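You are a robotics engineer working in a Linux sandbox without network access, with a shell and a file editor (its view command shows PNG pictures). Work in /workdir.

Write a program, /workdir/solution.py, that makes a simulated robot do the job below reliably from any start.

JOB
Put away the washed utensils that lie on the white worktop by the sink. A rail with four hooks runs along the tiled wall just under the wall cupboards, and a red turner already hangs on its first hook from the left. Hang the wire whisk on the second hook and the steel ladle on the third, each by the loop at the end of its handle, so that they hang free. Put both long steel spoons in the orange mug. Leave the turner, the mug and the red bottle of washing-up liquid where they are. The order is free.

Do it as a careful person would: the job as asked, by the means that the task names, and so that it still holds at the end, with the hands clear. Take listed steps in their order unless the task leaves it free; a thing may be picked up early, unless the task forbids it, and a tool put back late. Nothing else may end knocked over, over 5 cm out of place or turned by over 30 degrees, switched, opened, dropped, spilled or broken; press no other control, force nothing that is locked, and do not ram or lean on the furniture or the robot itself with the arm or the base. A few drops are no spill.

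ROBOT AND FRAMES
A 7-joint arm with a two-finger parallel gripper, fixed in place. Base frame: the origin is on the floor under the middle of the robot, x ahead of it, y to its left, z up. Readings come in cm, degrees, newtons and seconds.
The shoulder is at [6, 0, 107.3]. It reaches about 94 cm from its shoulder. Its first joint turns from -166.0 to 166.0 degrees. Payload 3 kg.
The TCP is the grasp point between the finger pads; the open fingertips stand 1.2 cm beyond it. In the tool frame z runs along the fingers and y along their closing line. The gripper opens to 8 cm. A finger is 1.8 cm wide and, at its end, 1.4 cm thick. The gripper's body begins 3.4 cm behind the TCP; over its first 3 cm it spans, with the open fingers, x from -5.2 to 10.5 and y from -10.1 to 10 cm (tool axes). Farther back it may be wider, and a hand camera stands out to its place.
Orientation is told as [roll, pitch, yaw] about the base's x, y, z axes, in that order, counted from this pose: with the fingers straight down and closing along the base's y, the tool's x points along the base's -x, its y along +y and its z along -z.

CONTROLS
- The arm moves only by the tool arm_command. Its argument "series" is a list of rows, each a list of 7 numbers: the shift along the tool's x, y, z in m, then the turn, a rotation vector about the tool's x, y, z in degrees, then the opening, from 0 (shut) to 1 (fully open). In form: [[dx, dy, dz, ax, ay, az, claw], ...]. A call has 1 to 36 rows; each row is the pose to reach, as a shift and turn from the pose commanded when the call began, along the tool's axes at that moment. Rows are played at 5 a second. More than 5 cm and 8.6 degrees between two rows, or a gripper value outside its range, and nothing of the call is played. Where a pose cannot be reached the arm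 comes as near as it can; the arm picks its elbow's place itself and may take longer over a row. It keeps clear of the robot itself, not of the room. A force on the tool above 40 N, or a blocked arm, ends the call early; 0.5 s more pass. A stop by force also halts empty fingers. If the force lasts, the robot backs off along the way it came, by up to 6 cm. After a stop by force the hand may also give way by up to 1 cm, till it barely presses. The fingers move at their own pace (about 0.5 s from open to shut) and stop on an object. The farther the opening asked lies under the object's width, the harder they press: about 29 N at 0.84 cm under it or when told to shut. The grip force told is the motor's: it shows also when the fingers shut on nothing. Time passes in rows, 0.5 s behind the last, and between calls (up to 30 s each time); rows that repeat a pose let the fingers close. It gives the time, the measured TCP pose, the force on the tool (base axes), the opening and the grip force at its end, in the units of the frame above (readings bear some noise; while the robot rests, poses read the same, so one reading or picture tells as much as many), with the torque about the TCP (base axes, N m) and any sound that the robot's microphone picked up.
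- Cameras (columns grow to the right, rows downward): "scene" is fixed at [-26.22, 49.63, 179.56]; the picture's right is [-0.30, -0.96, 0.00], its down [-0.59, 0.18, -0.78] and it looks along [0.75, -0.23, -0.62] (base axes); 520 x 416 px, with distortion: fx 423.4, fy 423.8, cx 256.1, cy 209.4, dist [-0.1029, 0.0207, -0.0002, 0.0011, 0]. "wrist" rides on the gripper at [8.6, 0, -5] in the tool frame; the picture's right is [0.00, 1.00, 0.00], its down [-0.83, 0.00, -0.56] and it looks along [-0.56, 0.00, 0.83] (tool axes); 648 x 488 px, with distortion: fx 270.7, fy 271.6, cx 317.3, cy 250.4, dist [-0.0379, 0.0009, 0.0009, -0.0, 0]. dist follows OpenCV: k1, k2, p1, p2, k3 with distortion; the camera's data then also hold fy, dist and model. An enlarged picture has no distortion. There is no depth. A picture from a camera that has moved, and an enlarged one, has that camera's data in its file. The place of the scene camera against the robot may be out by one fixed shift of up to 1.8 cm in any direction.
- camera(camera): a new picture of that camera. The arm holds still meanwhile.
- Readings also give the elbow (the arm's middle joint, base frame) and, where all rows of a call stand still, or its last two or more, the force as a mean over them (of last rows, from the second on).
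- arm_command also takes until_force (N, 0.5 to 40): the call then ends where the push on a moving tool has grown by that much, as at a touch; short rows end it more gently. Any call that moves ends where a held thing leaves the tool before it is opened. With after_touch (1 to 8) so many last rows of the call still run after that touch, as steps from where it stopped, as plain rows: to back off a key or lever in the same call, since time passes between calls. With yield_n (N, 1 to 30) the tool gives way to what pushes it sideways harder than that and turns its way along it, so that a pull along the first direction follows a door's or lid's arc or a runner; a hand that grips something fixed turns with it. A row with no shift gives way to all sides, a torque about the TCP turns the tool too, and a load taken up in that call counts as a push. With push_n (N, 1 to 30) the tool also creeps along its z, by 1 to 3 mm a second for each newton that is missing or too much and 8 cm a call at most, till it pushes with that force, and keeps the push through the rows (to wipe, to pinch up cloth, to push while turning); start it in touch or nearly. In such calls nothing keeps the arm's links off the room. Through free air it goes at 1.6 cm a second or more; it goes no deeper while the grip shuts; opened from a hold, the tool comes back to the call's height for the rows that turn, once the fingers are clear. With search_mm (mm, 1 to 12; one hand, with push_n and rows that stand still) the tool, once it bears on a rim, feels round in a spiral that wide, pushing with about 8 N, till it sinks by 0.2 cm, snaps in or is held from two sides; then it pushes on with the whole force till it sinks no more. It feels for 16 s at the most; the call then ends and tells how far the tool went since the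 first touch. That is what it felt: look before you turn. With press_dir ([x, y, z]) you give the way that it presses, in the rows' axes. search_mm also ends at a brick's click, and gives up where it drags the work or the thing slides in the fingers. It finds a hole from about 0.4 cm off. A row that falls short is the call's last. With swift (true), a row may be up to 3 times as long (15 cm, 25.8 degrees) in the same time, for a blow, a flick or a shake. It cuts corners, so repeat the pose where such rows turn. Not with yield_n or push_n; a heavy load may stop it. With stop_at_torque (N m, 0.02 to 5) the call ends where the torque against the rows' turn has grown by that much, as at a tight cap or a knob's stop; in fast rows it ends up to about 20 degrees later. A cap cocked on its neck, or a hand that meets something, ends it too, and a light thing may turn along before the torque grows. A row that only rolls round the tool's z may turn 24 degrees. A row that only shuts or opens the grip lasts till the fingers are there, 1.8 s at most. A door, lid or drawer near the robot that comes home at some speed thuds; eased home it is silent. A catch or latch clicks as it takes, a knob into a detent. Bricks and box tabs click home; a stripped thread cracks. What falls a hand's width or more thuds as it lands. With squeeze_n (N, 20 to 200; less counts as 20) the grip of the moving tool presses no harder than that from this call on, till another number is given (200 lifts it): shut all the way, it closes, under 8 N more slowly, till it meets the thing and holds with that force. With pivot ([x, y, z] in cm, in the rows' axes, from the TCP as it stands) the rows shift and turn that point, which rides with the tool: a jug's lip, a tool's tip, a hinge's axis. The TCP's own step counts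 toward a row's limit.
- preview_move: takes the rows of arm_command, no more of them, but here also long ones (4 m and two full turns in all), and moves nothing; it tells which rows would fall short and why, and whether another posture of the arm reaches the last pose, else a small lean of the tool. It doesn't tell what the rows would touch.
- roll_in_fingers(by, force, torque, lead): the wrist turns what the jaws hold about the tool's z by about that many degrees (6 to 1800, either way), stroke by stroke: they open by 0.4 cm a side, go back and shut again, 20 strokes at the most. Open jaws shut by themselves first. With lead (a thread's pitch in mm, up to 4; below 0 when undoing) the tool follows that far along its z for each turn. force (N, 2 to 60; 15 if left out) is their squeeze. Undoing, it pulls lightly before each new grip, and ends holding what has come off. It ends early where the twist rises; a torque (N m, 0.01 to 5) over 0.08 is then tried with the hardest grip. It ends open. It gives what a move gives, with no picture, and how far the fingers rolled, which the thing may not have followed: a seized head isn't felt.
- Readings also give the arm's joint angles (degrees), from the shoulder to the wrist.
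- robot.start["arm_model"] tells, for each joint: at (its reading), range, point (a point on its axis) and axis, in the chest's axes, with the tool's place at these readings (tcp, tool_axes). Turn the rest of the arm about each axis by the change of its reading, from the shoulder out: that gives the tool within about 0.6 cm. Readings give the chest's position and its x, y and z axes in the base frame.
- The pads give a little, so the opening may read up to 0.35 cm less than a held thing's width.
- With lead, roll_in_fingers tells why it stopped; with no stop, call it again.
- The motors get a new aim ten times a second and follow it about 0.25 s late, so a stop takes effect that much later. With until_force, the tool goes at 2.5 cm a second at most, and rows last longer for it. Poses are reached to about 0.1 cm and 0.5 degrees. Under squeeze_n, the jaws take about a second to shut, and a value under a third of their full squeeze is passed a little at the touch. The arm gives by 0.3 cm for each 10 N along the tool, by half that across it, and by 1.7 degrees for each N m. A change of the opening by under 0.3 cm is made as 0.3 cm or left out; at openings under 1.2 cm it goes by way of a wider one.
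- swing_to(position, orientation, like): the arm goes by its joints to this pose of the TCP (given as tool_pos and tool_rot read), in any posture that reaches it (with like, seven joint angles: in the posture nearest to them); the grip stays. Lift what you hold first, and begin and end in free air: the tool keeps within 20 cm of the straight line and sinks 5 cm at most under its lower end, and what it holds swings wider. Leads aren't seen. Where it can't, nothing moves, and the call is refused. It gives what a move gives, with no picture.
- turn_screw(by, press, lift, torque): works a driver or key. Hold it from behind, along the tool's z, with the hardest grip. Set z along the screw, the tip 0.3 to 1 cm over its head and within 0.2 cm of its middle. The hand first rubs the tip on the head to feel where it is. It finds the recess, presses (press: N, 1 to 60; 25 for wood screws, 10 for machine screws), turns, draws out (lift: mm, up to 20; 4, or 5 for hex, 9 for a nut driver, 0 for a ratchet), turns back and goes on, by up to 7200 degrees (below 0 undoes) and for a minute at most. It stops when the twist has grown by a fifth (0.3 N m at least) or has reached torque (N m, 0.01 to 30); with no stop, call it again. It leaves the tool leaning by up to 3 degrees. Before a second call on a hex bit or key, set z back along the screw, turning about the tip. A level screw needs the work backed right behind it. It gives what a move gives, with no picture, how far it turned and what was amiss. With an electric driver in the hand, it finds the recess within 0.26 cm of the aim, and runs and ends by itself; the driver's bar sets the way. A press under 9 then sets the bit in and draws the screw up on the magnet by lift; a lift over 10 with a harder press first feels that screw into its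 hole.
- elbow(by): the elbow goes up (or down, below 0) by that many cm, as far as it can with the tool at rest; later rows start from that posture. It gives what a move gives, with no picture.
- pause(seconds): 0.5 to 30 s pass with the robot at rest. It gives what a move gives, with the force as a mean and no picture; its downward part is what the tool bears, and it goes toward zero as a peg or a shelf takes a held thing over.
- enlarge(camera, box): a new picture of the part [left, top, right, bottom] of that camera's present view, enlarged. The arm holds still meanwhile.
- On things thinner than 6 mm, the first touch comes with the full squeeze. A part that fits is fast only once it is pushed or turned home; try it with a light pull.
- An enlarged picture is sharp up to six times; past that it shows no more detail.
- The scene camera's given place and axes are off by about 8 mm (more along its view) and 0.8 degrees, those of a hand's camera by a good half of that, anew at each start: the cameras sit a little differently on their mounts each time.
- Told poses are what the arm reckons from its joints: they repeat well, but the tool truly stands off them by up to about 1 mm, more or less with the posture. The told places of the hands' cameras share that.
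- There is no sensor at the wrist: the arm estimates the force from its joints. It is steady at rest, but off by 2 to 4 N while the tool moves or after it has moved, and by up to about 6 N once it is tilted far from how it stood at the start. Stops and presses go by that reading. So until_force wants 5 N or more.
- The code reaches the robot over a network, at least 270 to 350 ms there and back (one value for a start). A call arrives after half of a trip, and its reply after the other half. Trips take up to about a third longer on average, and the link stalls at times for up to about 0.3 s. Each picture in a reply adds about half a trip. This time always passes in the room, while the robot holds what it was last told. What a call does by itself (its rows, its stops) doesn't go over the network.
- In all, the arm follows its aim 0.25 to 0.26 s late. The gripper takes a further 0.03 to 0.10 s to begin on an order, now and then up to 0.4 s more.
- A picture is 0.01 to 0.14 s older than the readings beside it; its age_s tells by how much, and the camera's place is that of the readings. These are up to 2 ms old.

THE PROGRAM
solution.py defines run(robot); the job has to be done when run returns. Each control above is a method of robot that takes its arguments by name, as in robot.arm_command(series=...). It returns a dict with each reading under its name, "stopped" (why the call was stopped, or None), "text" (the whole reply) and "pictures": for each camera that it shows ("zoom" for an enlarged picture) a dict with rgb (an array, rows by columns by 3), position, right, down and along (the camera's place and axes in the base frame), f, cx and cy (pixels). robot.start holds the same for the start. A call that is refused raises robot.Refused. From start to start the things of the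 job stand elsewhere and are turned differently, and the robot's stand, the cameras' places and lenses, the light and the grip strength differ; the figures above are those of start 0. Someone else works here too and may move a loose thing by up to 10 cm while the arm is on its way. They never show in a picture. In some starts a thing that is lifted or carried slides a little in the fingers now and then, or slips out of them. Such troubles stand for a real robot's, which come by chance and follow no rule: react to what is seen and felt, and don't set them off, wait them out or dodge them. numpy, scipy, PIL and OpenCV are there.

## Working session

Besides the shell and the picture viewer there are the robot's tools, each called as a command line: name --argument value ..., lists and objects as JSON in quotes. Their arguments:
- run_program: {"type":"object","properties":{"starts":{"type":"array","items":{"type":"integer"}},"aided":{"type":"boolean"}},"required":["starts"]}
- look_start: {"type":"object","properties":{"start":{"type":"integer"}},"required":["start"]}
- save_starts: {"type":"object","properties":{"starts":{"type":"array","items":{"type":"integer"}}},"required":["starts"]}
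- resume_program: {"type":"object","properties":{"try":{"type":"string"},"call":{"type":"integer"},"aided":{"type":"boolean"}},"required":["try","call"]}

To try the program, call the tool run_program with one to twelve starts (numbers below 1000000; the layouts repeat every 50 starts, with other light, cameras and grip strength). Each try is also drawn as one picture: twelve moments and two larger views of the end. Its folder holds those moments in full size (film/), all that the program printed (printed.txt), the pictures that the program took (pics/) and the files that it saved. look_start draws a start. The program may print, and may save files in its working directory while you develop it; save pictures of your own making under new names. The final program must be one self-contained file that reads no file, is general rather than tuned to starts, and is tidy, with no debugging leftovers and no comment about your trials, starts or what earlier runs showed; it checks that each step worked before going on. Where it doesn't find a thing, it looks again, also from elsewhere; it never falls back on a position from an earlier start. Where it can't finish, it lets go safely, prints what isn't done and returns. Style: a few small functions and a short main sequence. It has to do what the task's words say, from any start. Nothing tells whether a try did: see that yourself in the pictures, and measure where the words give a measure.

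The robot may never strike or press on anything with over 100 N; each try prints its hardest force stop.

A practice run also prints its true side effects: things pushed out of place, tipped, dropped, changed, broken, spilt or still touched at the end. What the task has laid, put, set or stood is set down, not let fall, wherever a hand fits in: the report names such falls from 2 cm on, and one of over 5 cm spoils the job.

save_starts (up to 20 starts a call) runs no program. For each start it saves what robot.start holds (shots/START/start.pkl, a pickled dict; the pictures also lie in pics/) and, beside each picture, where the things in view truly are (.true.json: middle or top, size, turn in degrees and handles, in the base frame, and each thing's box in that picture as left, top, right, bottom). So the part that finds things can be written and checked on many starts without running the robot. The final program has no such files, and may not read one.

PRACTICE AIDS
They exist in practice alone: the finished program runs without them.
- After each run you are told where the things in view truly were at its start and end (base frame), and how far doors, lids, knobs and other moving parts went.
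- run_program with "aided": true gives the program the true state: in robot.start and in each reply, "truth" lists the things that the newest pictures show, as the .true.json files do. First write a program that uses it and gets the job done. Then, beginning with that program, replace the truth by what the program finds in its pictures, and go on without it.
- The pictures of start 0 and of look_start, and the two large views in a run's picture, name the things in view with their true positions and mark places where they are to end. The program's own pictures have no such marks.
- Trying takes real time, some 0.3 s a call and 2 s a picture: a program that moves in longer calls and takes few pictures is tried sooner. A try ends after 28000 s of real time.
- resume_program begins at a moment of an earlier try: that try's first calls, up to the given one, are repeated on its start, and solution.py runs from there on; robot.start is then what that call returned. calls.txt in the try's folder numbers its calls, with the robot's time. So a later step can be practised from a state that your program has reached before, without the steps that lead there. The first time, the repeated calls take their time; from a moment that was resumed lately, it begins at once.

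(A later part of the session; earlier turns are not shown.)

```bash
cd /workdir; cat src/a_geometry.py src/b_model.py src/c_arm.py
```

```text
"""Hang the whisk and the ladle on their hooks and stand both long spoons in the mug.

Lengths are in cm, angles in degrees and poses are 4 x 4 matrices.  Once the kitchen has been found in the
pictures, all is reckoned in its frame: x towards the wall, y to the left along it, z up from the floor, with
the origin under the second hook.
"""
import collections
import contextlib
import copy
import itertools

import cv2
import numpy as np
from scipy import ndimage
from scipy.spatial.transform import Rotation

X, Y, Z = np.eye(3)
RANDOM = np.random.default_rng(0)


class Failed(Exception):
    """A step did not work."""


# ---------------------------------------------------------------- geometry

def unit(v):
    return np.asarray(v, float) / np.linalg.norm(v, axis=-1, keepdims=True)


def pose(position=(0, 0, 0), axes=np.eye(3)):
    T = np.eye(4)
    T[:3, :3], T[:3, 3] = axes, position
    return T


def turn(axis, angle):
    return pose(axes=Rotation.from_rotvec(np.asarray(axis, float) * angle, degrees=True).as_matrix())


def nudge(six):
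    """The pose made of a shift and a rotation vector."""
    return pose(six[:3]) @ turn(six[3:], 1)


def as_six(T):
    return np.r_[T[:3, 3], Rotation.from_matrix(T[:3, :3]).as_rotvec(degrees=True)]


def between(A, B):
    """Pose B as seen from pose A."""
    return np.linalg.solve(A, B)


def back(tool, distance):
    return tool @ pose(-distance * Z)


def heading(v):
    return np.degrees(np.arctan2(v[1], v[0]))


def carry(T, points):
    return np.asarray(points, float) @ T[:3, :3].T + T[:3, 3]


def carry_balls(T, balls):
    return np.c_[carry(T, balls[:, :3]), balls[:, 3]]


def ball_row(first, last, count):
    """Balls (x, y, z, radius) evenly spaced from one to another."""
    return np.linspace(first, last, count)


def glide(A, B, step, swivel):
    """Poses after A up to B, at most so many cm and degrees apart."""
    six = as_six(between(A, B))
    count = int(max(np.linalg.norm(six[:3]) / step, np.linalg.norm(six[3:]) / swivel)) + 1
    return [A @ nudge(six * (k + 1) / count) for k in range(count)]


# ---------------------------------------------------------------- the arm and the kitchen as bodies

LINKS = [(0, 0, 0), (0, 0, -90), (0, 31.6, 90), (8.25, 0, 90), (-8.25, 38.4, -90), (0, 0, 90), (8.8, 0, 90)]
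SENSE, ZERO = np.array([1, 1, 1, -1, 1, -1, 1]), np.array([0, 0, 0, 0, 0, 180, 180])
LOWEST, HIGHEST = np.array([-160, -95, -160, 33, -160, -29, -206]), np.array([160, 95, 160, 166, 160, 157, 116])
SHOULDER, WRIST_TO_TCP = np.array([6, 0, 107.3]), 20.7
FINGERS_DOWN = np.diag([-1.0, 1, -1])
ARM_BALLS = {2: [(0, 0, -18, 6.2), (0, 0, -10, 6.2), (4, 2, -4, 6.2), (8.25, 5, 0, 6)],
             3: [(0, 0, 5, 6), (-4, 4, 1, 6.2), (-8.25, 10, 0, 6.2)],
             4: [(0, 0, -22, 6), (0, 4, -18, 5), (0, 8, -13, 3.8), (0, 9, -8, 3.8), (0, 8.3, 0, 5.2), (0, 4, 0, 5.4)],
             5: [(0, 0, 0.8, 5.2), (8.8, 4.3, 0, 5.3), (8.8, -1.5, 0, 4.8)]}
HAND_BALLS = np.vstack([ball_row((0, -8.3, z, 2.1), (0, 8.3, z, 2.1), 9) for z in (-5.2, -8.2)]
                       + [[(0, 0, -13.5, 5), (0, 7.5, -12, 2.8), (0, -7.5, -12, 2.8), (-3.8, 0, -6.4, 2.9),
                           (5.5, 0, -8, 1.4), (9.4, 0, -6.2, 2.4)]])
STAND_BALLS = np.vstack([ball_row((4, 0, 80, 11), (6, 0, 107, 10), 4), ball_row((-16, 17, 76, 4), (-16, 17, 150, 4), 14),
                         ball_row((-13, 10, 155, 9), (-13, 26, 155, 9), 3)])

WORKTOP = 91.0
FRONT, RIGHT_END, WALL = -56.2, -92.3, 5.5
SINK = (-46.7, 3.3, -6.8, 46.2)
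FURNITURE = np.array([                                 # boxes: lowest corner, highest corner
    [(FRONT, -300, 0), (99, 300, WORKTOP)],
    [(FRONT - 4, -300, 0), (99, 300, 86)],             # handles of the floor units
    [(WALL, -300, 0), (99, 300, 300)],
    [(-27.8, -300, 151.5), (99, 300, 300)],            # wall cupboards
    [(-32.5, -300, 155), (99, 300, 300)],              # their handles
    [(1.2, -30, 146), (99, 20, 150)],                  # rail
    [(-22.5, 18, 110), (3, 23, 128.5)],                # tap
    [(-5, 10, 91), (3, 26, 112)],
    [(-22, 32, 91), (99, 300, 128)],                   # second tap and soap
    [(-60, 50, 91), (99, 300, 135)],                   # things beyond the sink
    [(-1.5, 8.3, 119), (2, 11.7, 144)],                # turner
    [(-2, 6, 110), (2, 14, 120)],
    [(-7, -42.5, 91), (2, -33, 114)],                  # bottle
    [(-25.2, -67.5, 91), (99, -44.2, 117)],            # waste dryer
    [(-28.5, -60.5, 110), (-24, -51, 116)],            # the handle of its lid
    [(-25, -91, 91), (99, -69.5, 132.5)],              # water purifier
    [(-39, -91, 116), (99, -69.5, 132.5)],
    [(-37.5, -88.5, 91), (99, -71.5, 93.3)],           # its tray
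    [(-60, -300, 0), (99, -93, 104)],                  # things on the next table
    [(-30, -300, 0), (99, -91, 150)]])


def link_poses(base, joints):
    """For n postures, the poses of the seven links and of the tool: n x 8 x 4 x 4."""
    angles = np.radians(np.atleast_2d(joints) * SENSE + ZERO)
    T, poses = base @ pose(SHOULDER), []
    for (length, offset, twist), c, s in zip(LINKS, np.cos(angles.T), np.sin(angles.T)):
        ct, st = np.cos(np.radians(twist)), np.sin(np.radians(twist))
        step = np.tile([[0, 0, 0, length], [0, 0, -st, -st * offset], [0, 0, ct, ct * offset], [0, 0, 0, 1]], (len(c), 1, 1))
        step[:, :3, :2] = np.array([[c, -s], [s * ct, c * ct], [s * st, c * st]]).transpose(2, 0, 1)
        T = T @ step
        poses.append(T)
    return np.stack(poses + [T @ pose(WRIST_TO_TCP * Z)], 1)


def solve_joints(base, goal, seeds, rounds=40):
    """The postures near the seeds that bring the tool to the goal, and which of them do."""
    joints = np.array(np.atleast_2d(seeds), float)
    for _ in range(rounds):
        links = link_poses(base, joints)
        tool = links[:, 7]
        miss = np.c_[(goal[:3, 3] - tool[:, :3, 3]) / 30,
                     Rotation.from_matrix(goal[:3, :3] @ tool[:, :3, :3].transpose(0, 2, 1)).as_rotvec()]
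        there = np.abs(miss).max(1) < 0.002
        if there.all():
            break
        axes = links[:, :7, :3, 2] * SENSE[:, None]
        J = np.concatenate([np.cross(axes, tool[:, None, :3, 3] - links[:, :7, :3, 3]) / 30, axes], 2)
        J[((joints <= LOWEST) | (joints >= HIGHEST)) & (RANDOM.random(joints.shape) < 0.7)] = 0
        step = (J @ np.linalg.solve(J.transpose(0, 2, 1) @ J + 0.001 * np.eye(6), miss[..., None]))[..., 0]
        step *= 0.5 / np.maximum(np.abs(step).max(1, keepdims=True), 0.5)
        joints = np.clip(joints + np.degrees(step), LOWEST, HIGHEST)
    return joints, there


def placed(poses, balls):
    """Balls that ride on each of n poses: n x balls x 4."""
    balls = np.asarray(balls, float)
    centres = balls[:, :3] @ poses[:, :3, :3].transpose(0, 2, 1) + poses[:, None, :3, 3]
    return np.concatenate([centres, np.broadcast_to(balls[:, 3:], centres.shape[:2] + (1,))], 2)


def gap_to_boxes(balls, boxes):
    x, y, z = (np.maximum(boxes[:, 0, k] - balls[..., k, None], balls[..., k, None] - boxes[:, 1, k]) for k in range(3))
    distance = np.sqrt(sum(np.maximum(outside, 0) ** 2 for outside in (x, y, z))) + np.minimum(np.maximum(np.maximum(x, y), z), 0)
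    return (distance.min(-1) - balls[..., 3]).min(-1, initial=99)


def gap_to_balls(balls, others):
    a, b = balls[..., :3], others[..., :3].swapaxes(-1, -2)
    distance = np.sqrt(np.abs((a ** 2).sum(-1, keepdims=True) + (b ** 2).sum(-2, keepdims=True) - 2 * a @ b))
    return ((distance - others[..., None, :, 3]).min(-1, initial=99) - balls[..., 3]).min(-1, initial=99)


def finger_balls(opening):
    return np.array([(x, side * (opening / 2 + y), z, r) for side in (-1, 1)
                     for x, y, z, r in ((0.3, 0.7, 0.5, 0.7), (-0.3, 0.7, 0.5, 0.7), (0, 0.7, -0.5, 0.9), (0, 1.7, -2.2, 1.2))])


# ---------------------------------------------------------------- moving

NO_BALLS = np.zeros((0, 4))
MOST_ELBOW_LEAN = 0.55                                 # the sine of it; farther out the robot picks postures of its own
OVER_THINGS = WORKTOP + 9                              # between places the hand keeps above all that lies about
SAFE = np.array([(FRONT + 6, -70, 0), (0, SINK[2] - 11, 120)])     # what slips in this box falls a short way, onto the worktop


def connect(ends, free):
    """A chain of postures between two, by two random trees that grow together; empty if they don't."""
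    trees = [[[end]] for end in ends]
    for attempt in range(1500):
        sample = ends[0] + RANDOM.random() * (ends[1] - ends[0]) + RANDOM.normal(0, min(8 + attempt / 3, 60), 7)
        sample, reached = np.clip(sample, LOWEST, HIGHEST), []
        for tree in trees:
            branch = min(tree, key=lambda way: np.linalg.norm(way[-1] - sample))
            nearer = branch[-1] + 20 * unit(sample - branch[-1] + 1e-9)
            if free(branch[-1], sample):
                tree.append(branch + [sample])
                reached.append(tree[-1])
            elif free(branch[-1], nearer):
                tree.append(branch + [nearer])
        if len(reached) == 2:
            return reached[0] + reached[1][-2::-1]
    return []


def shortened(way, free):
    """The chain of postures, with its corners left out or pulled in as far as there is room."""
    for _ in range(30 * len(way)):
        k = RANDOM.integers(1, len(way) - 1)
        corner = way[k] + RANDOM.random(7) ** 2 * ((way[k - 1] + way[k + 1]) / 2 - way[k])
        if len(way) > 3 and free(way[k - 1], way[k + 1]):
            del way[k]
        elif free(way[k - 1], corner, way[k + 1]):
            way[k] = corner
    return way


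class Arm:
    """The robot, with what is known of the room round it."""

    def __init__(self, robot):
        self.robot = robot
        self.base = np.eye(4)                          # the robot's place in the kitchen
        self.mount = np.eye(4)                         # the hand camera's true place, seen from its told one
        self.clutter = {}                              # balls round each loose thing, by name
        self.holding, self.held = None, np.eye(4)      # the name of the held thing and its pose in the tool's frame
        self.load = NO_BALLS                           # balls round it, in the same frame
        self.refused = []                              # postures that the robot would not go to
        self.reading = robot.start
        self.told = self.measured()                    # the pose last commanded, in the robot's frame
        self.opening = min(8.0, self.width)

    def measured(self):
        axes = Rotation.from_euler("xyz", self.reading["tool_rot"], degrees=True).as_matrix() @ FINGERS_DOWN
        return pose(self.reading["tool_pos"], axes)

    tool = property(lambda self: self.base @ self.measured())
    aim = property(lambda self: self.base @ self.told)
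    joints = property(lambda self: np.array(self.reading["joint angles"], float))
    width = property(lambda self: self.reading["gripper_width"])

    @contextlib.contextmanager
    def allowing(self, name):
        """For a while, let the hand come to the named thing."""
        balls = self.clutter.pop(name)
        try:
            yield
        finally:
            self.clutter[name] = balls

    def emptied(self):
        """A twin for planning that leaves the load out."""
        twin = copy.copy(self)
        twin.load = NO_BALLS
        return twin

    def tool_for(self, place):
        """The tool's pose that puts the held thing in this one."""
        return place @ np.linalg.inv(self.held)

    def gap(self, balls, boxes=FURNITURE):
        """For n sets of balls, the room that each leaves."""
        around = np.vstack([carry_balls(self.base, STAND_BALLS[4:]), *self.clutter.values()])
        return np.minimum(gap_to_boxes(balls, boxes), gap_to_balls(balls, around))

    def hand_room(self, tools, opening=None):
        """For n poses of the tool, the room round the hand and its load.  Only the fingers may touch the worktop."""
        fingers = np.vstack([finger_balls(self.opening if opening is None else opening), self.load])
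        return np.minimum(self.gap(placed(tools, HAND_BALLS)), self.gap(placed(tools, fingers), FURNITURE[2:]) + 0.3)

    def room(self, joints, opening=None, above=0):
        """For n postures, the room round the arm, its hand and its load; the last two also keep above a height."""
        links = link_poses(self.base, joints)
        limbs = {k: placed(links[:, k], balls) for k, balls in ARM_BALLS.items()}
        hand, load = placed(links[:, 7], np.vstack([HAND_BALLS, finger_balls(self.opening)])), placed(links[:, 7], self.load)
        trunk = np.concatenate([limbs[2], placed(np.tile(self.base, (len(links), 1, 1)), STAND_BALLS[:4])], 1)
        return np.min([self.hand_room(links[:, 7], opening), self.gap(np.concatenate([*limbs.values()], 1)) - 1,
                       gap_to_balls(np.concatenate([limbs[5], hand], 1), trunk) - 1,
                       gap_to_balls(load, np.concatenate([trunk, limbs[3], limbs[4]], 1)),
                       np.concatenate([hand, load], 1).dot([0, 0, 1, -1]).min(1) - above,
                       60 * (MOST_ELBOW_LEAN - np.abs(links[:, 3, 2, 2])),
                       *[np.abs(joints - posture).max(1) / 4 - 2 for posture in self.refused]], 0)

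    def ranked(self, tools, costs, opening=None):
        """The numbers of those poses that are free and within reach, the cheapest and most comfortable first."""
        tools = np.array(tools)
        wrist = tools[:, :3, 3] - WRIST_TO_TCP * tools[:, :3, 2] - carry(self.base, SHOULDER)
        reach = np.hypot((wrist * tools[:, :3, 2]).sum(1), np.linalg.norm(np.cross(wrist, tools[:, :3, 2]), axis=1) - LINKS[6][0])
        room = self.hand_room(tools, opening)
        costs = costs + 2 * np.exp(-np.maximum(room, 0)) + np.exp((np.abs(reach - 47) - 23) / 2)
        return [k for k in np.argsort(costs) if room[k] > 0.4 and 22 < reach[k] < 70.8]

    def plan(self, ways, opening, away=0):
        """Of the ways, which come best first, an early one that the arm follows with ease: its number and first posture.

        At the end of a way the hand lets go and draws back by 'away'."""
        options, empty = [], self.emptied()
        for number, way in enumerate(ways):
            if options and len(options) > 4 * (min(options)[0] - 1):
                break
            poses = [T for A, B in zip(way, way[1:]) for T in glide(A, B, 3, 10)]
            retreat = glide(way[-1], back(way[-1], away), 3, 10)
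            if min(self.hand_room(np.array([way[0], *poses]), opening).min(), empty.hand_room(np.array(retreat), opening).min()) > 0.3:
                starts = self.postures(way[0])
                paths = self.follow(starts[self.room(starts, opening) > 0.3][:12], poses + retreat)
                rooms = np.array([min(self.room(path[:-len(retreat)], opening).min(), empty.room(path, opening).min()) for path in paths])
                costs = [self.strain(path).max() + np.abs(path[0] - self.joints).mean() / 100 for path in paths] + np.exp(-rooms)
                if (rooms > 0.3).any():
                    best = np.argmin(costs + 99 * (rooms <= 0.3))
                    options.append((costs[best] + len(options) / 10, number, paths[best][0]))
        if not options:
            raise Failed("the arm can't get there")
        return min(options)[1:]

    def postures(self, goal, count=60):
        """Postures that put the tool at the goal, the handiest first."""
        seeds = RANDOM.uniform(LOWEST, HIGHEST, (count, 7))
        reach = carry(np.linalg.inv(self.base), goal[:3, 3]) - SHOULDER
        seeds[:, :3] = RANDOM.normal((np.degrees(np.arctan2(reach[1], reach[0])), 10, 0), (35, 30, 45), (count, 3))
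        seeds[0] = self.joints
        joints, there = solve_joints(self.base, goal, np.clip(seeds, LOWEST, HIGHEST))
        joints = joints[there]
        return joints[np.argsort(self.strain(joints) + np.abs(joints - self.joints).mean(1) / 100)]

    def strain(self, joints):
        """How near postures are to the joints' limits, to a straight wrist and to a dropped elbow."""
        slack = np.minimum(joints - LOWEST, HIGHEST - joints)
        elbow = link_poses(self.base, joints)[:, 3, 2, 3]
        return np.exp(-slack / 8).sum(1) + np.exp(-(joints[:, 5] / 12) ** 2) / 2 + (140 - elbow) / 25

    def follow(self, starts, poses):
        """The postures that the arm passes through along the poses, from each of the starts from which it can."""
        paths = starts[:, None]
        for goal in poses:
            joints, there = solve_joints(self.base, goal, paths[:, -1], 12)
            paths = np.hstack([paths, joints[:, None]])[there & (np.abs(joints - paths[:, -1]).max(1) < 30)]
        return paths

    def go_along(self, joints, poses):
        """How many of the poses the arm gets through with ease from this posture, and its posture there."""
        for count, goal in enumerate(poses):
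            paths = self.follow(joints[None], [goal])
            if not len(paths) or self.room(paths[0, 1:], above=OVER_THINGS)[0] < min(2, self.room(paths[0, :1])[0] - 0.1):
                return count, joints
            joints = paths[0, 1]
        return len(poses), joints

    def route(self, goal, stray):
        """Postures on a free way from the present one to the goal, if one is found.  A load may stray so far from where it is safe."""
        ends = np.array([self.joints, goal])
        at_ends = self.room(ends, above=OVER_THINGS)
        middle = lambda joints: placed(link_poses(self.base, joints)[:, 7], self.load)[..., :3].mean(1) if len(self.load) else SAFE
        bounds = np.vstack([SAFE, middle(ends)])

        def free(*corners):
            line = np.vstack([np.linspace(a, b, int(np.abs(b - a).max() / 2) + 2) for a, b in zip(corners, corners[1:])])
            from_ends = np.abs(line[:, None] - ends).max(2)
            return ((np.abs(middle(line) - (bounds.min(0) + bounds.max(0)) / 2) < np.ptp(bounds, axis=0) / 2 + stray).all()
                    and (self.room(line, above=OVER_THINGS) > np.minimum(3, (at_ends - 0.3 + from_ends / 12).min(1))).all())

        return list(ends) if free(*ends) else shortened(connect(ends, free), free)

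    def swing(self, start, goal):
        """Go straight in the joints, in steps that are the shorter the less room there is; tells whether the arm did."""
        line = np.linspace(start, goal, 9)
        tools = link_poses(np.eye(4), line)[:, 7]
        places = tools[:, :3, 3]
        bulge = np.linalg.norm(places - np.linspace(places[0], places[-1], 9), axis=1).max()
        if np.abs(goal - start).max() > max(22, 4 * self.room(line).min()) or bulge > 6 or places[:, 2].min() < places[[0, -1], 2].min() - 2:
            return self.swing(start, line[4]) and self.swing(line[4], goal)
        with contextlib.suppress(self.robot.Refused):
            angles = Rotation.from_matrix(tools[-1, :3, :3] @ FINGERS_DOWN).as_euler("xyz", degrees=True)
            self.reading = self.robot.swing_to(position=places[-1].tolist(), orientation=angles.tolist(), like=goal.tolist())
            self.arrived(tools[-1])
            if np.abs(self.joints - goal)[3:].max() < 8:
                return True
        note("refused", start, goal, self.joints)
        self.refused.append(goal)
        return False

    def arrived(self, told, may_stop=False):
        off = as_six(between(told, self.measured()))
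        short = np.linalg.norm(off[:3]) > 0.8 or np.linalg.norm(off[3:]) > 4
        self.told = self.measured() if self.reading["stopped"] or short else told
        if (self.reading["stopped"] or short) and not may_stop:
            raise Failed(f"the arm stopped: {self.reading['stopped'] or 'short of its aim'}")

    def travel(self, goal):
        for stray in (2, 10, 99, 99):
            way = self.route(goal, stray)
            if way and all(self.swing(start, end) for start, end in zip(way, way[1:])):
                return
        raise Failed("the arm finds no way there")

    def move(self, *poses, step=4.0, swivel=8.0, openings=(), **options):
        """Take the tool through the poses in straight lines, then the fingers through the openings."""
        rows = [(T, self.opening) for A, B in zip((self.aim, *poses), poses) for T in glide(A, B, step, swivel)]
        rows += [(poses[-1] if poses else self.aim, opening) for opening in openings]
        self.opening = rows[-1][1]
        for k in range(0, len(rows), 36):
            series = [[*(as_six(between(self.aim, T)) / (100, 100, 100, 1, 1, 1)), opening / 8] for T, opening in rows[k:k + 36]]
            self.reading = self.robot.arm_command(series=np.array(series).tolist(), **options)
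            self.arrived(between(self.base, rows[k:k + 36][-1][0]), may_stop=bool(options))
            if self.reading["stopped"]:
                break

    def approach(self, goal):
        """Go near things, slowly enough to stop gently at one that is not where it seems."""
        self.move(goal, step=0.5, until_force=14)
        if self.reading["stopped"]:
            raise Failed("the hand met something on its way")

    def release(self, openings, distance):
        """Open the fingers step by step and draw the hand straight back."""
        self.move(openings=openings)
        self.holding, self.load = None, NO_BALLS
        self.move(back(self.aim, distance), step=1.5)

    def look(self, points=None, margin=1.0):
        """A picture from the hand camera, enlarged round the points if any are given."""
        if points is None:
            return View(self, self.robot.camera(camera="wrist")["pictures"]["wrist"])
        start = self.robot.start["pictures"]["wrist"]
        size = np.array(start["rgb"].shape[1::-1])
        seen = carry(np.linalg.inv(self.tool @ self.lens), np.atleast_2d(points))
        pixels = start["f"] * seen[:, :2] / seen[:, 2:] + (start["cx"], start["cy"])
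        half = np.ptp(pixels, axis=0) / 2 + margin * start["f"] / seen[:, 2].min()
        half = size * np.clip((half / size).max(), 1 / 12, 0.499)
        middle = np.clip((pixels.max(0) + pixels.min(0)) / 2, half, size - half)
        box = np.r_[middle - half, middle + half].round().astype(int).tolist()
        return View(self, self.robot.enlarge(camera="wrist", box=box)["pictures"]["zoom"])

    @property
    def lens(self):
        """The hand camera's pose in the tool's frame."""
        start = self.robot.start
        axes = Rotation.from_euler("xyz", start["tool_rot"], degrees=True).as_matrix() @ FINGERS_DOWN
        return between(pose(start["tool_pos"], axes), camera_pose(start["pictures"]["wrist"])) @ self.mount

    def face(self, target, eyes, rolls=range(0, 360, 30)):
        """Go with the empty hand where its camera looks at the target from the first of the eyes that it can get to, and open it."""
        for eye in eyes:
            along = unit(np.subtract(target, eye))
            right = unit(np.cross(along, Z + 0.01 * X))
            upright = pose(eye, np.c_[right, np.cross(along, right), along])
            joints = np.vstack([self.postures(upright @ turn(Z, roll) @ turn(X, -12) @ np.linalg.inv(self.lens), 8) for roll in rolls])
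            joints = joints[self.room(joints, 8, OVER_THINGS) > 2]
            if len(joints):
                break
        else:
            raise Failed("no free place to look from")
        self.travel(joints[np.argmin(self.strain(joints) + np.abs(joints - self.joints).mean(1) / 25)])
        if self.opening < 8:
            self.move(openings=(8, 8))
```

```bash
cd /workdir; cat src/d_view.py src/e_kitchen.py src/f_things.py src/j_mug.py; cat dev/dbg.py
```

```text
# ---------------------------------------------------------------- seeing

def camera_pose(picture):
    axes = np.column_stack([picture[k] for k in ("right", "down", "along")])
    return pose(picture["position"], Rotation.from_matrix(axes).as_matrix())


class View:
    """A picture from the hand camera, without distortion and with the hand itself masked out."""

    def __init__(self, arm, picture):
        self.arm, self.told, self.tool, self.cache = arm, camera_pose(picture), arm.measured(), {}
        self.riding = False
        self.focal = np.array([picture["f"], picture.get("fy", picture["f"])])
        self.centre = np.array([picture["cx"], picture["cy"]])
        self.rgb = np.ascontiguousarray(picture["rgb"])
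        if "dist" in picture:
            K = np.r_[np.c_[np.diag(self.focal), self.centre], [Z]]
            self.rgb = cv2.undistort(self.rgb, K, np.array(picture["dist"], float))
        self.dark = np.median(self.rgb) < 25
        if self.dark:                                  # it is mostly grain then, so four pixels are made one
            self.rgb = 8 * cv2.resize(self.rgb.astype(np.float32), None, fx=0.5, fy=0.5, interpolation=cv2.INTER_AREA)
            self.focal, self.centre = self.focal / 2, self.centre / 2 - 0.25
        self.shade = np.log(self.rgb.mean(2, dtype=np.float32) + 12)
        self.mask = np.ones(self.shade.shape, np.uint8)
        self.hide(carry_balls(arm.tool, ball_row((2.5, -9, -4.4, 1.15), (2.5, 9, -4.4, 1.15), 37)))
        self.with_fingers = self.mask
        self.hide(carry_balls(arm.tool, finger_balls(arm.width)))

    @property
    def pose(self):
        return (np.linalg.inv(self.tool) if self.riding else self.arm.base) @ self.told @ self.arm.mount

    def in_hand(self):
        """The same view in the tool's frame, for the fingers and what they hold."""
        twin = copy.copy(self)
        twin.riding, twin.mask, twin.cache = True, self.with_fingers, {}
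        return twin

    def in_colour(self):
        """The same view with orange for dark."""
        twin, logs = copy.copy(self), np.log(self.rgb.astype(np.float32) + 12)
        twin.shade, twin.cache = (logs[..., 2] - logs[..., 0]) / 2, {}
        return twin

    def hide(self, balls):
        """Leave out what these balls cover."""
        self.mask, self.cache = self.mask.copy(), {}
        for pixel, depth, radius in zip(*self.project(balls[:, :3]), balls[:, 3]):
            if depth > 1:
                cv2.circle(self.mask, tuple(pixel.astype(int)), int((radius + 0.5) * self.focal[0] / depth), 0, -1)

    def project(self, points):
        """Pixels and depths of points."""
        seen = carry(np.linalg.inv(self.pose), points)
        return self.focal * seen[..., :2] / np.maximum(seen[..., 2:], 0.01) + self.centre, seen[..., 2]

    def sample(self, image, points):
        """What an image that goes with this view holds at a 2-D array of points; 0 out of view."""
        pixels = np.clip(self.project(points)[0], -9, 9999).astype(np.float32)
        return cv2.remap(image, pixels, None, cv2.INTER_LINEAR)

    def shows(self, points):
        """The share of the points that are in view."""
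        return self.sample(self.mask, np.reshape(points, (1, -1, 3))).mean()

    def slopes(self, blur):
        """The gradient of the brightness less its soft part, which shadows make, measured against the contrast nearby."""
        if blur not in self.cache:
            sharp = self.shade - ndimage.gaussian_filter(self.shade, 2.5 * blur)
            slope = np.dstack([ndimage.gaussian_filter(sharp, blur, order) for order in ((0, 1), (1, 0))]) * blur * 1.5
            nearby = np.sqrt(ndimage.gaussian_filter((slope ** 2).sum(2), 3 * blur))
            self.cache[blur] = slope * (self.mask / (nearby + 0.012))[..., None]
        return self.cache[blur]

    def flat_slopes(self, grid):
        """The direction of the brightness's gradient on a level grid."""
        slope = np.dstack([ndimage.gaussian_filter(self.sample(self.shade, grid), 0.8, order) for order in ((1, 0), (0, 1))])
        return slope * cv2.erode(self.sample(self.mask, grid), np.ones((5, 5)))[..., None] / (np.linalg.norm(slope, axis=2, keepdims=True) + 0.025)

    def edge_fit(self, outline, poses, blur, flipped, slack):
        """How well each point of an outline lies on an edge, give or take so many blurs, for each of n poses: n x points.

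        A row of an outline is a point on a rod's axis, the rod's direction, its radius, whose sign picks the side,
        and the face of a flat part that it borders, for the sides change places when that is seen from behind.
        The thing should be darker than its ground; the reverse counts by the factor 'flipped'."""
        seen = (np.linalg.inv(self.pose) @ poses).astype(np.float32)
        axes, outline = seen[:, :3, :3].transpose(0, 2, 1), outline.astype(np.float32)
        points = outline[:, :3] @ axes + seen[:, None, :3, 3]
        across = np.cross(outline[:, 3:6] @ axes, points)
        across /= np.linalg.norm(across, axis=2, keepdims=True) + 1e-6
        across[(outline[:, 7:] @ axes * points).sum(2) > 0] *= -1
        points += across * outline[:, 6:7]
        pixels = self.focal * points[..., :2] / np.maximum(points[..., 2:], 0.01) + self.centre
        outward = across[..., :2] * np.sign(outline[:, 6:7]) / (np.linalg.norm(across[..., :2], axis=2, keepdims=True) + 1e-6)
        pixels, best = np.clip(pixels, -999, 9999).astype(np.float32), -9
        for k in np.linspace(-slack, slack, 2 * int(np.ceil(slack / 2)) + 1).tolist():
            slope = cv2.remap(self.slopes(blur), pixels + k * blur * outward, None, cv2.INTER_LINEAR)
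            rise = slope[..., 0] * outward[..., 0] + slope[..., 1] * outward[..., 1]
            skew = np.abs(slope[..., 0] * outward[..., 1] - slope[..., 1] * outward[..., 0])
            best = np.maximum(best, (np.maximum(rise, -flipped * rise) - skew) * (1 - (k / (slack + 2)) ** 2))
        return best


def edge(*corners, spacing=0.4):
    """The outline of an edge through the corners, with the darker side on its right as seen from above."""
    return rod(*[(*corner, 1e-4) for corner in corners], spacing=spacing, sides=(1,))


def rod(*corners, spacing=0.4, sides=(1, -1), face=(0, 0, 0)):
    """The outline of a round rod through the corners (x, y, z, radius)."""
    corners = np.array(corners, float)
    run = np.r_[0, np.cumsum(np.linalg.norm(np.diff(corners[:, :3], axis=0), axis=1))]
    knots = np.linspace(0, run[-1], int(run[-1] / spacing) + 2)
    line = np.column_stack([np.interp(knots, run, column) for column in corners.T])
    middle, direction = (line[1:] + line[:-1]) / 2, unit(np.diff(line[:, :3], axis=0))
    return np.vstack([np.c_[middle[:, :3], direction, side * middle[:, 3], np.tile(face, (len(middle), 1))] for side in sides])


def moved(T, outline):
    return np.c_[carry(T, outline[:, :3]), outline[:, 3:6] @ T[:3, :3].T, outline[:, 6], outline[:, 7:] @ T[:3, :3].T]


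def arc(radius_x, radius_y, first=360, last=0, count=17):
    angles = np.radians(np.linspace(first, last, count))
    return np.c_[radius_x * np.cos(angles), radius_y * np.sin(angles), np.zeros(count)]


def match(views, outline, poses, blur, flipped=0.5, slack=0):
    return np.mean([view.edge_fit(outline, poses, blur, flipped, slack).mean(1) for view in views], 0)


def likeliest(found):
    """Of pairs of a pose and a score, that with the highest score."""
    return max(found, key=lambda one: one[1])


def nudges(sixes):
    poses = np.tile(np.eye(4), (len(sixes), 1, 1))
    poses[:, :3, 3], poses[:, :3, :3] = sixes[:, :3], Rotation.from_rotvec(sixes[:, 3:], degrees=True).as_matrix()
    return poses


def fit(views, outline, start, spread, blur=1.1, flipped=0.5, tries=4, toll=0.002):
    """The pose near the start at which an outline matches best, and how well.

    It is sought within a spread along and about the start's axes; to go that far along one costs the toll."""
    spread, found = np.asarray(spread, float), []
    pixels = [views[0].project(carry(start @ T, outline[::5, :3]))[0] for T in nudges(RANDOM.normal(0, spread, (20, 6)))]
    widest = np.clip(2 * np.median(np.linalg.norm(np.std(pixels, 0), axis=1)) / blur, 2, 16)
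    for attempt in range(tries):
        mean, scatter = RANDOM.normal(0, 0.5 * (attempt > 0), 6), np.eye(6)
        for slack in [*np.geomspace(widest, 2, int(np.log2(widest)))[attempt % 2:], 0]:
            for _ in range(6):
                draws = np.vstack([mean, RANDOM.multivariate_normal(mean, scatter, 120)])
                scores = match(views, outline, start @ nudges(draws * spread), blur, flipped, slack) - (draws ** 2 * toll).sum(1)
                elite = draws[np.argsort(-scores)[:15]]
                scatter = 0.15 * scatter + (elite - mean).T @ (elite - mean) / len(elite)
                mean = elite.mean(0)
            scatter = 4 * scatter + 0.002 * np.eye(6)
        found.append((start @ nudge(elite[0] * spread), scores.max()))
    return likeliest(found)


def flat_grid(corners, height, cell):
    xs, ys = (np.arange(low, high, cell) for low, high in zip(*corners))
    return np.stack(np.meshgrid(xs, ys, [height], indexing="ij"), -1)[:, :, 0]


def search(slopes, grid, outline, yaws, count):
    """The likeliest poses of a flat outline, given the slopes of the brightness on a level grid."""
    cell = grid[1, 0, 0] - grid[0, 0, 0]
    reach = int(np.linalg.norm(outline[:, :2], axis=1).max() / cell + np.abs(outline[:, 6]).max() / cell) + 2
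    best, best_yaw = np.zeros(grid.shape[:2]), np.zeros(grid.shape[:2])
    for yaw in yaws:
        turned = moved(turn(Z, yaw), outline)
        outward = np.cross(Z, turned[:, 3:6])
        cells = ((turned[:, :3] + outward * outline[:, 6:7]) / cell).round().astype(int) + reach
        stencil = np.zeros((2 * reach + 1, 2 * reach + 1, 3), np.float32)
        stencil[cells[:, 0], cells[:, 1]] = outward * np.sign(outline[:, 6:7])
        scores = sum(cv2.filter2D(slopes[..., k], -1, stencil[..., k], borderType=cv2.BORDER_CONSTANT) for k in (0, 1))
        scores /= np.count_nonzero(stencil.any(2))
        best_yaw[scores > best] = yaw
        best = np.maximum(best, scores)
    found = []
    for _ in range(count):
        j, i = cv2.minMaxLoc(best)[3]
        found.append(pose(grid[i, j]) @ turn(Z, best_yaw[i, j]))
        cv2.circle(best, (j, i), 8, 0, -1)
    return found


# ---------------------------------------------------------------- the camera's seat and the kitchen's place

PAD = np.array([(0.865, 4.15, 0.92), (0.865, 4.92, 0.92), (0.865, 4.94, -0.6), (0.865, 4.83, -0.6), (-0.865, 4.83, -0.6), (-0.865, 4, -0.6)])
PADS_OUTLINE = np.vstack([edge(*PAD, spacing=0.06), edge(*PAD[::-1] * (1, -1, 1), spacing=0.06)])
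KITCHEN_OUTLINE = np.vstack([
    edge((FRONT, 60, WORKTOP), (FRONT, RIGHT_END, WORKTOP), (-26, RIGHT_END, WORKTOP), spacing=2),
    edge(*[(SINK[i], SINK[j], WORKTOP + 0.1) for i, j in ((1, 2), (0, 2), (0, 3), (1, 3))], spacing=1.5),
    edge((-24.2, -67, WORKTOP), (-24.2, -45, WORKTOP), spacing=1.5),
    edge((-37, -86, WORKTOP), (-37, -74, WORKTOP), spacing=1.5)])


def calibrate(arm, views):
    """Find how the hand camera truly sits, from where it sees the pads of the open fingers."""
    along = pose(axes=arm.lens[:3, :3])
    pads, _ = fit([view.in_hand() for view in views], moved(np.linalg.inv(along), PADS_OUTLINE), along, (0.35, 0.35, 0.5, 0, 0, 0.6), flipped=0)
    arm.mount = arm.mount @ between(arm.lens, along @ between(pads, arm.lens))


def find_kitchen(view):
    """The likeliest poses of the kitchen in the robot's frame, by the edges of the worktop and of the sink."""
    grid = flat_grid(((-20, -130), (130, 130)), WORKTOP, 1)
    middle = pose((-45, -20, WORKTOP))
    guesses = search(view.flat_slopes(grid), grid, moved(np.linalg.inv(middle), KITCHEN_OUTLINE), np.arange(-60, 150, 1.5), 6)
    return [refine_kitchen([view], guess @ np.linalg.inv(middle)) for guess in guesses]


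def refine_kitchen(views, guess):
    middle = pose((-45, -20, 0))
    outline = moved(np.linalg.inv(middle), KITCHEN_OUTLINE)
    return fit(views, outline, guess @ middle, (0.8, 0.8, 0, 0, 0, 0.8), flipped=0, tries=1)[0] @ np.linalg.inv(middle)



# ---------------------------------------------------------------- the things

class Kind:
    """A kind of thing.  Its origin is at the end of its handle, and its x axis points out of that end."""

    def __init__(self, outline, balls, rests, width=0.0, shown=None, play=None):
        self.outline, self.balls = np.vstack(outline), np.vstack(balls)
        self.rests = [pose((WORKTOP + height) * Z) @ turn(Y, pitch) @ turn(X, roll) for height, pitch, roll in rests]  # the usual one first
        self.width, self.opening = width, width + 1.8  # where it is gripped
        self.shown, self.play = shown, play            # the outline that shows in the hand, and the slips that it can tell


def strip(*corners, spacing=0.4, rim=1e-4):
    """The outline of a flat strip, given the corners of its left edge with x growing."""
    left = np.array([(x, y - rim, z, rim) for x, y, z in corners])
    return np.vstack([rod(*side, spacing=spacing, sides=(1,), face=Z) for side in (left, left[::-1] * (1, -1, 1, 1))])


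WHISK = Kind([rod((-11.3, 0, 0, 1.03), (-1, 0, 0, 1.03)), edge((-0.8, 0.9, 0), (-0.8, -0.9, 0), spacing=0.15),
              rod((-26.3, 0, 0, 2.35), (-24, 0, 0, 2.75), (-22, 0, 0, 2.55), (-20, 0, 0, 2.1), (-16, 0, 0, 1.15), (-12, 0, 0, 0.6), spacing=0.6)],
             [ball_row((-3, 0, 0, 1.1), (-16, 0, 0, 1.1), 8), ball_row((-19, 0, 0, 2), (-25, 0, 0, 3.2), 4)],
             [(0.98, 4.1, 0)], width=2.08, shown=rod((-5, 0, 0, 1.04), (-1.1, 0, 0, 1.04), spacing=0.1), play=(0, 0.15, 0, 0, 0, 0.4))
WHISK_LOOP = np.vstack([rod((-0.6, 0, -0.43, 0.1), *np.c_[carry(turn(X, 90), arc(0.5, 0.5, -90, 90, 9)), np.full(9, 0.1)], (-0.6, 0, 0.43, 0.1), spacing=0.06),
                        rod((-6, 0, 0, 1.04), (-1.1, 0, 0, 1.04), spacing=0.12)])
LADLE_STRIP = [(-16, 0.55, 0.87), (-15, 0.565, 0.87), (-13, 0.6, 0.87), (-11, 0.645, 0.87), (-9.3, 0.688, 0.87)]
LADLE_ROLLED = np.array([(1.6, -4.3, 30), (1.55, -1.3, 54), (1.2, 5, 84), (1.3, 11.6, 115), (1.3, 16.8, 150)])
LADLE_BOWL = np.array([-26, 0, 5.3])
LADLE = Kind([strip((-22, 0.5, 1.1), (-17.4, 0.53, 0.9), *LADLE_STRIP, (-5, 0.83, 0.87), (-2.4, 0.96, 0.87), (0.3, 1.02, 0.87), rim=0.1),
              moved(pose((-25.3, 0, 5.5)) @ turn(Y, 86), rod(*np.c_[arc(4, 4, count=33), np.full(33, 0.05)], spacing=0.5, sides=(1,), face=Z)),
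              rod((-27.8, 0, 5.2, 3.7), (-25.5, 0, 5.5, 4.1), spacing=0.3)],
             [ball_row((-3, 0, 0.9, 1), (-24, 0, 1.2, 1), 12), carry_balls(pose((-27, 0, 5.3)) @ turn(Y, 82), np.c_[arc(2.3, 2.3, count=7), np.full(7, 2.3)])],
             [(1.6, -5.3, 0), (1, 19, 180), *LADLE_ROLLED, *LADLE_ROLLED * (1, 1, -1)],
             width=1.14, shown=strip(*LADLE_STRIP, spacing=0.1), play=(0, 0.2, 0.4, 0, 7, 0.7))
SPOON_HANDLE = strip((-15.8, 0.29, 0), (0, 0.46, 0), spacing=0.5)
< truncated lines 261-266 >
... 4)), rod(*MUG_HANDLE, spacing=0.25)],
           [np.c_[arc(3.3, 3.3, count=13) - (0, 0, z), np.full(13, 1)] for z in (0.8, 2.8, 4.8, 6.8)] + [MUG_HANDLE + (0, 0, 0, 0.4)],
           [(9.3, 0, 0)])
SINK_BOX = [(SINK[0], SINK[2], 0), (SINK[1], SINK[3], 99)]
WORK_AREA = ((FRONT - 12, RIGHT_END - 6), (WALL - 1, 0))


def on_worktop(points, margin):
    balls = np.c_[points, np.full(len(points), margin)]
    return points[:, 0].min() > FRONT + margin and points[:, 1].min() > RIGHT_END + margin and gap_to_boxes(balls, np.array([SINK_BOX])) > 0


def may_lie(kind, place):
    """Whether the worktop bears a thing in this pose, with nothing in its way."""
    balls = carry_balls(place, kind.balls)
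    return on_worktop(np.average(balls[:, :3], 0, balls[:, 3])[None], 0.1) and gap_to_boxes(balls, FURNITURE[2:]) > -2


def level(place):
    """The frame on the floor under a thing, with its heading."""
    return pose(place[:3, 3] * (1, 1, 0)) @ turn(Z, heading(place[:3, 0]))


def roll_of(place):
    """By how much a thing is rolled about its handle."""
    return np.degrees(np.arctan2(place[2, 1], place[2, 2]))


def settle(view, kind, guess, spread=1.0, tries=4):
    """The pose near the guess in which a thing lies on the worktop, and how well it matches there."""
    middle = level(guess) @ pose(kind.outline[:, :3].mean(0) * (1, 1, 0) + WORKTOP * Z)
    found, score = fit([view], moved(between(middle, guess), kind.outline), middle, np.multiply((0.8, 0.4, 0, 0, 0, 2.5), spread), tries=tries)
    return found @ between(middle, guess), score


def likeness(views, kind, place):
    """How well a thing in this pose agrees with the views; the weakest quarter of its outline counts most."""
    outline = kind.outline
    shown = sum(view.sample(view.mask, carry(place, outline[None, :, :3]))[0].astype(float) for view in views)
    scores = sum(view.edge_fit(outline, place[None], 1.1, 0.5, 1)[0] for view in views) / np.maximum(shown, 1)
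    left = outline[:, 1] + outline[:, 3] * outline[:, 6] > 0
    quarters = 2 * left + (outline[:, 0] > np.median(outline[:, 0]))
    return (scores.mean() + min(scores[quarters == k].mean() for k in range(4))) / 2


def bare_grid(height):
    """A level grid at a height over the worktop, and which of its cells are clear of its edges and of the furniture."""
    grid = flat_grid(WORK_AREA, WORKTOP, 0.35)
    bare = gap_to_boxes(np.dstack([grid, np.ones(grid.shape[:2])])[:, :, None], np.r_[FURNITURE[2:], [SINK_BOX]]) > 0
    return grid + height * Z, bare & (np.abs(grid[..., 0] - FRONT) > 1) & (grid[..., 1] > RIGHT_END + 1)


def sightings(views, kind):
    """Poses in which a thing of this kind may lie on the worktop, each with how well it matches."""
    grid, bare = bare_grid(np.median(carry(kind.rests[0], kind.outline[:, :3])[:, 2]) - WORKTOP)
    for view in views:
        for guess in search(view.flat_slopes(grid) * bare[..., None], grid, kind.outline, range(0, 360, 3), 3):
            place = settle(view, kind, level(guess) @ kind.rests[0], 0.6, 1)[0]
            yield place, likeness(views, kind, place)


def dark_patches(views):
    """The three darkest patches of the size of the ladle's bowl: the points under them, and how dark they are."""
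    grid, bare = bare_grid(4.3)
    shown = np.array([view.sample(view.mask, grid) * bare * (grid[..., 0] > FRONT) for view in views])
    shades = [ndimage.gaussian_filter(view.sample(view.shade, grid), 0.7) for view in views]
    dark = np.clip([2 * cv2.morphologyEx(shade, cv2.MORPH_BLACKHAT, np.ones((33, 33))) - 0.6 for shade in shades], 0, 1)
    patches = ndimage.gaussian_filter((shown * dark).sum(0) / np.maximum(shown.sum(0), 1), 6)
    for _ in range(3):
        _, darkness, _, (j, i) = cv2.minMaxLoc(patches)
        cv2.circle(patches, (j, i), 16, 0, -1)
        yield grid[i, j] * (1, 1, 0), darkness


def ladle_sightings(views):
    """The ladle may have rolled on its bowl, so that is sought first, and then the handle all round it."""
    around = np.array([[turn(Z, yaw) @ pose(-carry(rest, LADLE_BOWL) * (1, 1, 0)) @ rest for yaw in np.arange(0, 360, 1.5)] for rest in LADLE.rests])
    for patch, darkness in dark_patches(views):
        poses = pose(patch) @ around
        scores = np.array([match(views, LADLE.outline, row, 1.1, slack=4) for row in poses])
        for k, view in itertools.product(np.argsort(-scores.max(1))[:4], views):
            place = settle(view, LADLE, poses[k, scores[k].argmax()], 0.6, 1)[0]
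            astray = np.linalg.norm((carry(place, LADLE_BOWL) - patch)[:2])
            yield place, (scores[k].max() + likeness(views, LADLE, place)) / 2 - 0.03 * astray ** 2 + 0.4 * (darkness - 0.5)


def spot(views, kind):
    """The pose in which a thing of this kind most likely lies on the worktop, and how well it matches."""
    found = ladle_sightings(views) if kind is LADLE else sightings(views, kind)
    return likeliest((place, score * may_lie(kind, place)) for place, score in found)


# ---------------------------------------------------------------- sliding a spoon clear and standing it in the mug

BOWL = 18.35                                           # from the end of a spoon's handle to the middle of its bowl
MUG_DEPTH = 8.7
STICKING_OUT = SPOON.outline[SPOON.outline[:, 0] > -14]


def free_slides(arm, name, place):
    """The three best shifts that take a spoon past nothing to where it can be gripped."""
    shifts = np.array([length * turn(Z, direction)[:3, 0] for length in (3, 6, 9, 12, 16) for direction in range(0, 360, 20)])
    with arm.allowing(name):
        order = arm.ranked([pose(shift) @ place @ grip(5, 0) for shift in shifts], np.linalg.norm(shifts, axis=1) / 15, SPOON.opening)
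        gaps = [arm.gap(placed(np.array([pose(share * shift) @ place for share in np.linspace(0, 1, 12)]), SPOON.balls), FURNITURE[2:]) for shift in shifts]
    good = (shifts[k] for k in order if gaps[k].min() > min(gaps[k][0] - 0.1, 1)
            and on_worktop(carry(place, [-2 * X, -BOWL * X]) + shifts[k], 1.5) and can_grip(arm, name, pose(shifts[k]) @ place))
    return list(itertools.islice(good, 3))


def slide_clear(arm, name, place):
    """Press the shut fingertips on a spoon that can't be gripped where it lies, and slide it to where it can."""
    costs, presses = zip(*[(abs(along - 12) / 12 + abs(slant) / 40 + abs(np.sin(np.radians(2 * yaw))) / 3,
                            pose((-along, 0, -0.22)) @ turn(Z, yaw) @ turn(X, 180) @ turn(Y, slant) @ pose((0.9 * np.sign(slant), 0, -1.2)))
                           for along in (3, 6, 9, 12, 14, BOWL) for yaw in range(0, 360, 15) for slant in (-20, 0, 20)])
    shifts = free_slides(arm, name, place)
    with arm.allowing(name):
        options = [(shift, presses[k]) for shift in shifts for k in arm.ranked(place @ presses, np.array(costs), 0)[:60]]
        number, joints = arm.plan([[back(place @ press, 12), place @ press, pose(shift) @ place @ press] for shift, press in options], 0, 12)
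    shift, press = options[number]
    note("slide", name, shift, as_six(press), number)
    arm.travel(joints)
    tool = look_closely(arm, name, place) @ press
    arm.move(openings=(0, 0))
    arm.approach(back(tool, 1.5))
    arm.move(tool, step=0.3, until_force=16)
    if not arm.reading["stopped"]:
        arm.move(pose(shift) @ tool, step=0.25, until_force=14)
    note("slid", arm.reading["ft_force"], arm.reading["stopped"])
    place = pose((arm.tool - tool)[:3, 3] * (1, 1, 0)) @ tool @ np.linalg.inv(press)
    arm.clutter[name] = carry_balls(place, SPOON.balls)
    arm.move(back(arm.aim, 12), openings=[8])
    return place


def mug_way(mug, held, direction, lean, roll):
    """The tool's way with a spoon: where the camera sees the mug, over its rim, inside it and at its floor."""
    above, inside, bottom = [pose(mug[:3, 3]) @ turn(Z, direction) @ pose((-aside * lean / 24, 0, height)) @ attitude(0, 90 - lean, roll)
                             @ pose(BOWL * X) @ np.linalg.inv(held) for aside, height in ((0.3, 4.5), (0.5, -2), (0.8, 2.4 - MUG_DEPTH))]
    looking = pose(mug[:3, 3]) @ turn(Z, heading(above[:3, 2])) @ pose((-13, 0, 16)) @ attitude(0, 35, 180)
    return [looking, above, inside, bottom]


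def plan_standing(arm, mug, towards):
    """The best attitude in which to put a spoon into the mug, to lean about the way wished, and the posture to begin in."""
    options = list(itertools.product(range(0, 360, 15), (6, 15, 24, 30), (0, -30, 30, -60, 60, -90, 90, -135, 135, 180)))
    ways = [mug_way(mug, arm.held, *option) for option in options]
    outwards = unit(mug[:3, 3] - carry(arm.base, SHOULDER))
    costs = np.array([abs(lean - 24) / 10 + abs(roll) / 60 - way[1][:3, 2] @ outwards for (_, lean, roll), way in zip(options, ways)])
    costs += [(((direction - heading(towards) + 180) % 360 - 180) / 50) ** 2 for direction, _, _ in options]
    costs += gap_to_boxes(placed(np.array([leaning_in(mug, option[0], 36) for option in options]), SPOON.balls), FURNITURE[2:]) < 0.5
    costs += [np.clip(FRONT + 8 - carry(way[0] @ arm.held, -12 * X)[0], 0, 10) / 4 for way in ways]        # it is not to be held over the floor
    order = arm.emptied().ranked([way[3] for way in ways], costs, 3)
    order = [k for k in order if arm.gap(placed(np.array([ways[k][0], *glide(*ways[k][:2], 4, 15)]), arm.load)).min() > 0.5]
    number, joints = arm.emptied().plan([ways[k] for k in order], 3, 6)
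    note("mug plan", options[order[number]], number, joints)
    return options[order[number]], joints


def leaning_in(mug, direction, lean):
    """The pose of a spoon that stands in the mug and leans on its rim."""
    return pose(mug[:3, 3]) @ turn(Z, direction) @ pose(3.4 * X) @ attitude(0, 90 - lean, 0) @ pose((20.9 - MUG_DEPTH / np.cos(np.radians(lean))) * X)


def stand_in_mug(arm, mug, towards):
    """Lower the held spoon into the mug and take the hand away; gives the poses of the mug and the spoon."""
    name = arm.holding
    option, joints = plan_standing(arm, mug, towards)
    arm.travel(joints)
    see_held(arm)
    mug = look_closely(arm, "mug", mug)
    looking, above, inside, bottom = mug_way(mug, arm.held, *option)
    arm.move(above)
    for aside in (0, 0.8, -0.8):
        shift = pose(aside * turn(Z, option[0])[:3, 1])
        arm.move(shift @ inside, shift @ bottom, step=0.4, until_force=10)
        note("lowered", aside, (arm.tool - bottom)[2, 3], arm.reading["ft_force"], arm.reading["stopped"], arm.width)
        if (arm.tool - bottom)[2, 3] < 2.5:
            break
        arm.move(pose(2 * Z) @ arm.aim, step=0.7)
    else:
        arm.move(above, looking, step=1.5)
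        raise Failed(f"the {name} would not go into the mug")
    check_grip(arm, name)
    place = leaning_in(mug, option[0], 36)
    arm.clutter[name] = carry_balls(place, SPOON.balls)
    arm.release((1.4, 2, 3, 3, 3), 6)
    return mug, place


def see_standing(arm, mug):
    """The pose of a spoon that stands in the mug, if one is seen there from above or else from a side."""
    poses = np.array([leaning_in(mug, direction, lean) for direction in range(0, 360, 2) for lean in (28, 32, 36, 40)])
    for aside in (0, 10):
        look_down(arm, mug[:3, 3], 38, aside * Y)
        view = arm.look(mug[:3, 3] + 4 * Z, 10)
        guess = poses[match([view], STICKING_OUT, poses, 1.5, 1, 6).argmax()]
        place, score = fit([view], STICKING_OUT, guess, (0.3, 0.4, 0.3, 0, 2, 2), flipped=1, toll=0.01)
        note("stands", score, heading(place[:3, 0]), as_six(between(guess, place)), view.index)
        if score > 0.5:
            return place
    return None

import pickle, time
np.set_printoptions(precision=2,suppress=True,linewidth=200)
_N=[0]; TAG=['']
_vinit=View.__init__
def _view_init(self,arm,picture):
    _vinit(self,arm,picture)
    p=dict(picture); p['rgb']=cv2.imencode('.png',np.ascontiguousarray(picture['rgb']))[1]
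    r={k:v for k,v in arm.reading.items() if k not in('pictures',)}
    if _N[0]==0:
        s=dict(arm.robot.start); s['pictures']={'wrist':dict(s['pictures']['wrist'])}; pickle.dump(s,open('start.pkl','wb'))
    import sys
    f=sys._getframe(1); names=[]
    while f is not None and len(names)<3:
        if f.f_code.co_name not in('look','<listcomp>','<genexpr>','_w'): names.append(f.f_code.co_name)
        f=f.f_back
    self.index=_N[0]
    pickle.dump(dict(pic=p,reading=r,base=arm.base,mount=arm.mount,tag=TAG[0] or names[0]),open('view%03d.pkl'%_N[0],'wb')); _N[0]+=1
View.__init__=_view_init
_T0=time.time(); _ARM=[None]
_ainit=Arm.__init__
def _arm_init(self,robot): _ainit(self,robot); _ARM[0]=self
Arm.__init__=_arm_init
def note(*a):
    import sys
    f=lambda x: '%.2f'%x if isinstance(x,(float,np.floating)) else str(x)
    with open('log.txt','a') as o: o.write('[%.0f/%.0f] '%(_ARM[0].reading['time_s'],time.time()-_T0)+' '.join(map(f,a))+'\n')
def view_ids(views): return [v.index for v in views]
_FITS=[]; _fit=fit
def fit(views,outline,start,*a,**k):
    T,sc=_fit(views,outline,start,*a,**k)
    import sys
    pickle.dump(dict(ids=view_ids(views),riding=views[0].riding,outline=outline,start=start,T=T,score=sc,base=_ARM[0].base,mount=_ARM[0].mount,by=sys._getframe(1).f_code.co_name,a=a,k=k),open('fits.pkl','ab'))
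    return T,sc
def truth_of(name):
    for t in _ARM[0].reading.get('truth',[]):
        if name.split()[-1] in t['name']: note('   truth',t['name'],carry(_ARM[0].base,t.get('centre',t.get('top'))),t['yaw'],t.get('tilt'))
_arr=Arm.arrived; _LAST={}
def _arrived(self,told,may_stop=False):
    import sys
    r=self.reading; f=sys._getframe(1)
    while f.f_code.co_name in('approach','move','swing','travel','<genexpr>','release','face','look_down','_arrived'): f=f.f_back
    who=f.f_code.co_name
    pickle.dump(dict(who=who,base=self.base,told=told,holding=self.holding,held=self.held,**{k:v for k,v in r.items() if k not in('pictures','text')}),open('calls.pkl','ab'))
    if r['stopped'] and (not may_stop or 'as much as was asked' not in r['stopped']): note('STOP',who,r['stopped'][:90],r['ft_force'],self.joints)
    ts=[t for t in r.get('truth',[]) if 'centre' in t]
    if self.holding:
        Ti=np.linalg.inv(self.measured()); c=[np.r_[carry(Ti,t['centre']),carry(Ti,t['handles'][0]) if t.get('handles') else []] for t in ts if self.holding.split()[-1] in t['name']]
        if c:
            c=min(c,key=lambda p:np.linalg.norm(p[:3])); l=_LAST.get('held')
            if l is None or len(l)!=len(c) or np.abs(c-l).max()>.28: note('   TRUE in hand',who,c,'' if l is None or len(l)!=len(c) else c-l); _LAST['held']=c
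    else: _LAST.pop('held',None)
    for t in ts:
        if any(w in t['name'] for w in('spoon','whisk','ladle')): continue
        l=_LAST.setdefault(t['name'],(np.array(t['centre']),t.get('yaw',0)))
        if .35<np.abs(t['centre']-l[0]).max()<15 and sum(u['name']==t['name'] for u in ts)==1: note('   TRUE moved',who,t['name'],t['centre']-l[0]); _LAST[t['name']]=(np.array(t['centre']),t.get('yaw',0))
    return _arr(self,told,may_stop)
Arm.arrived=_arrived
```

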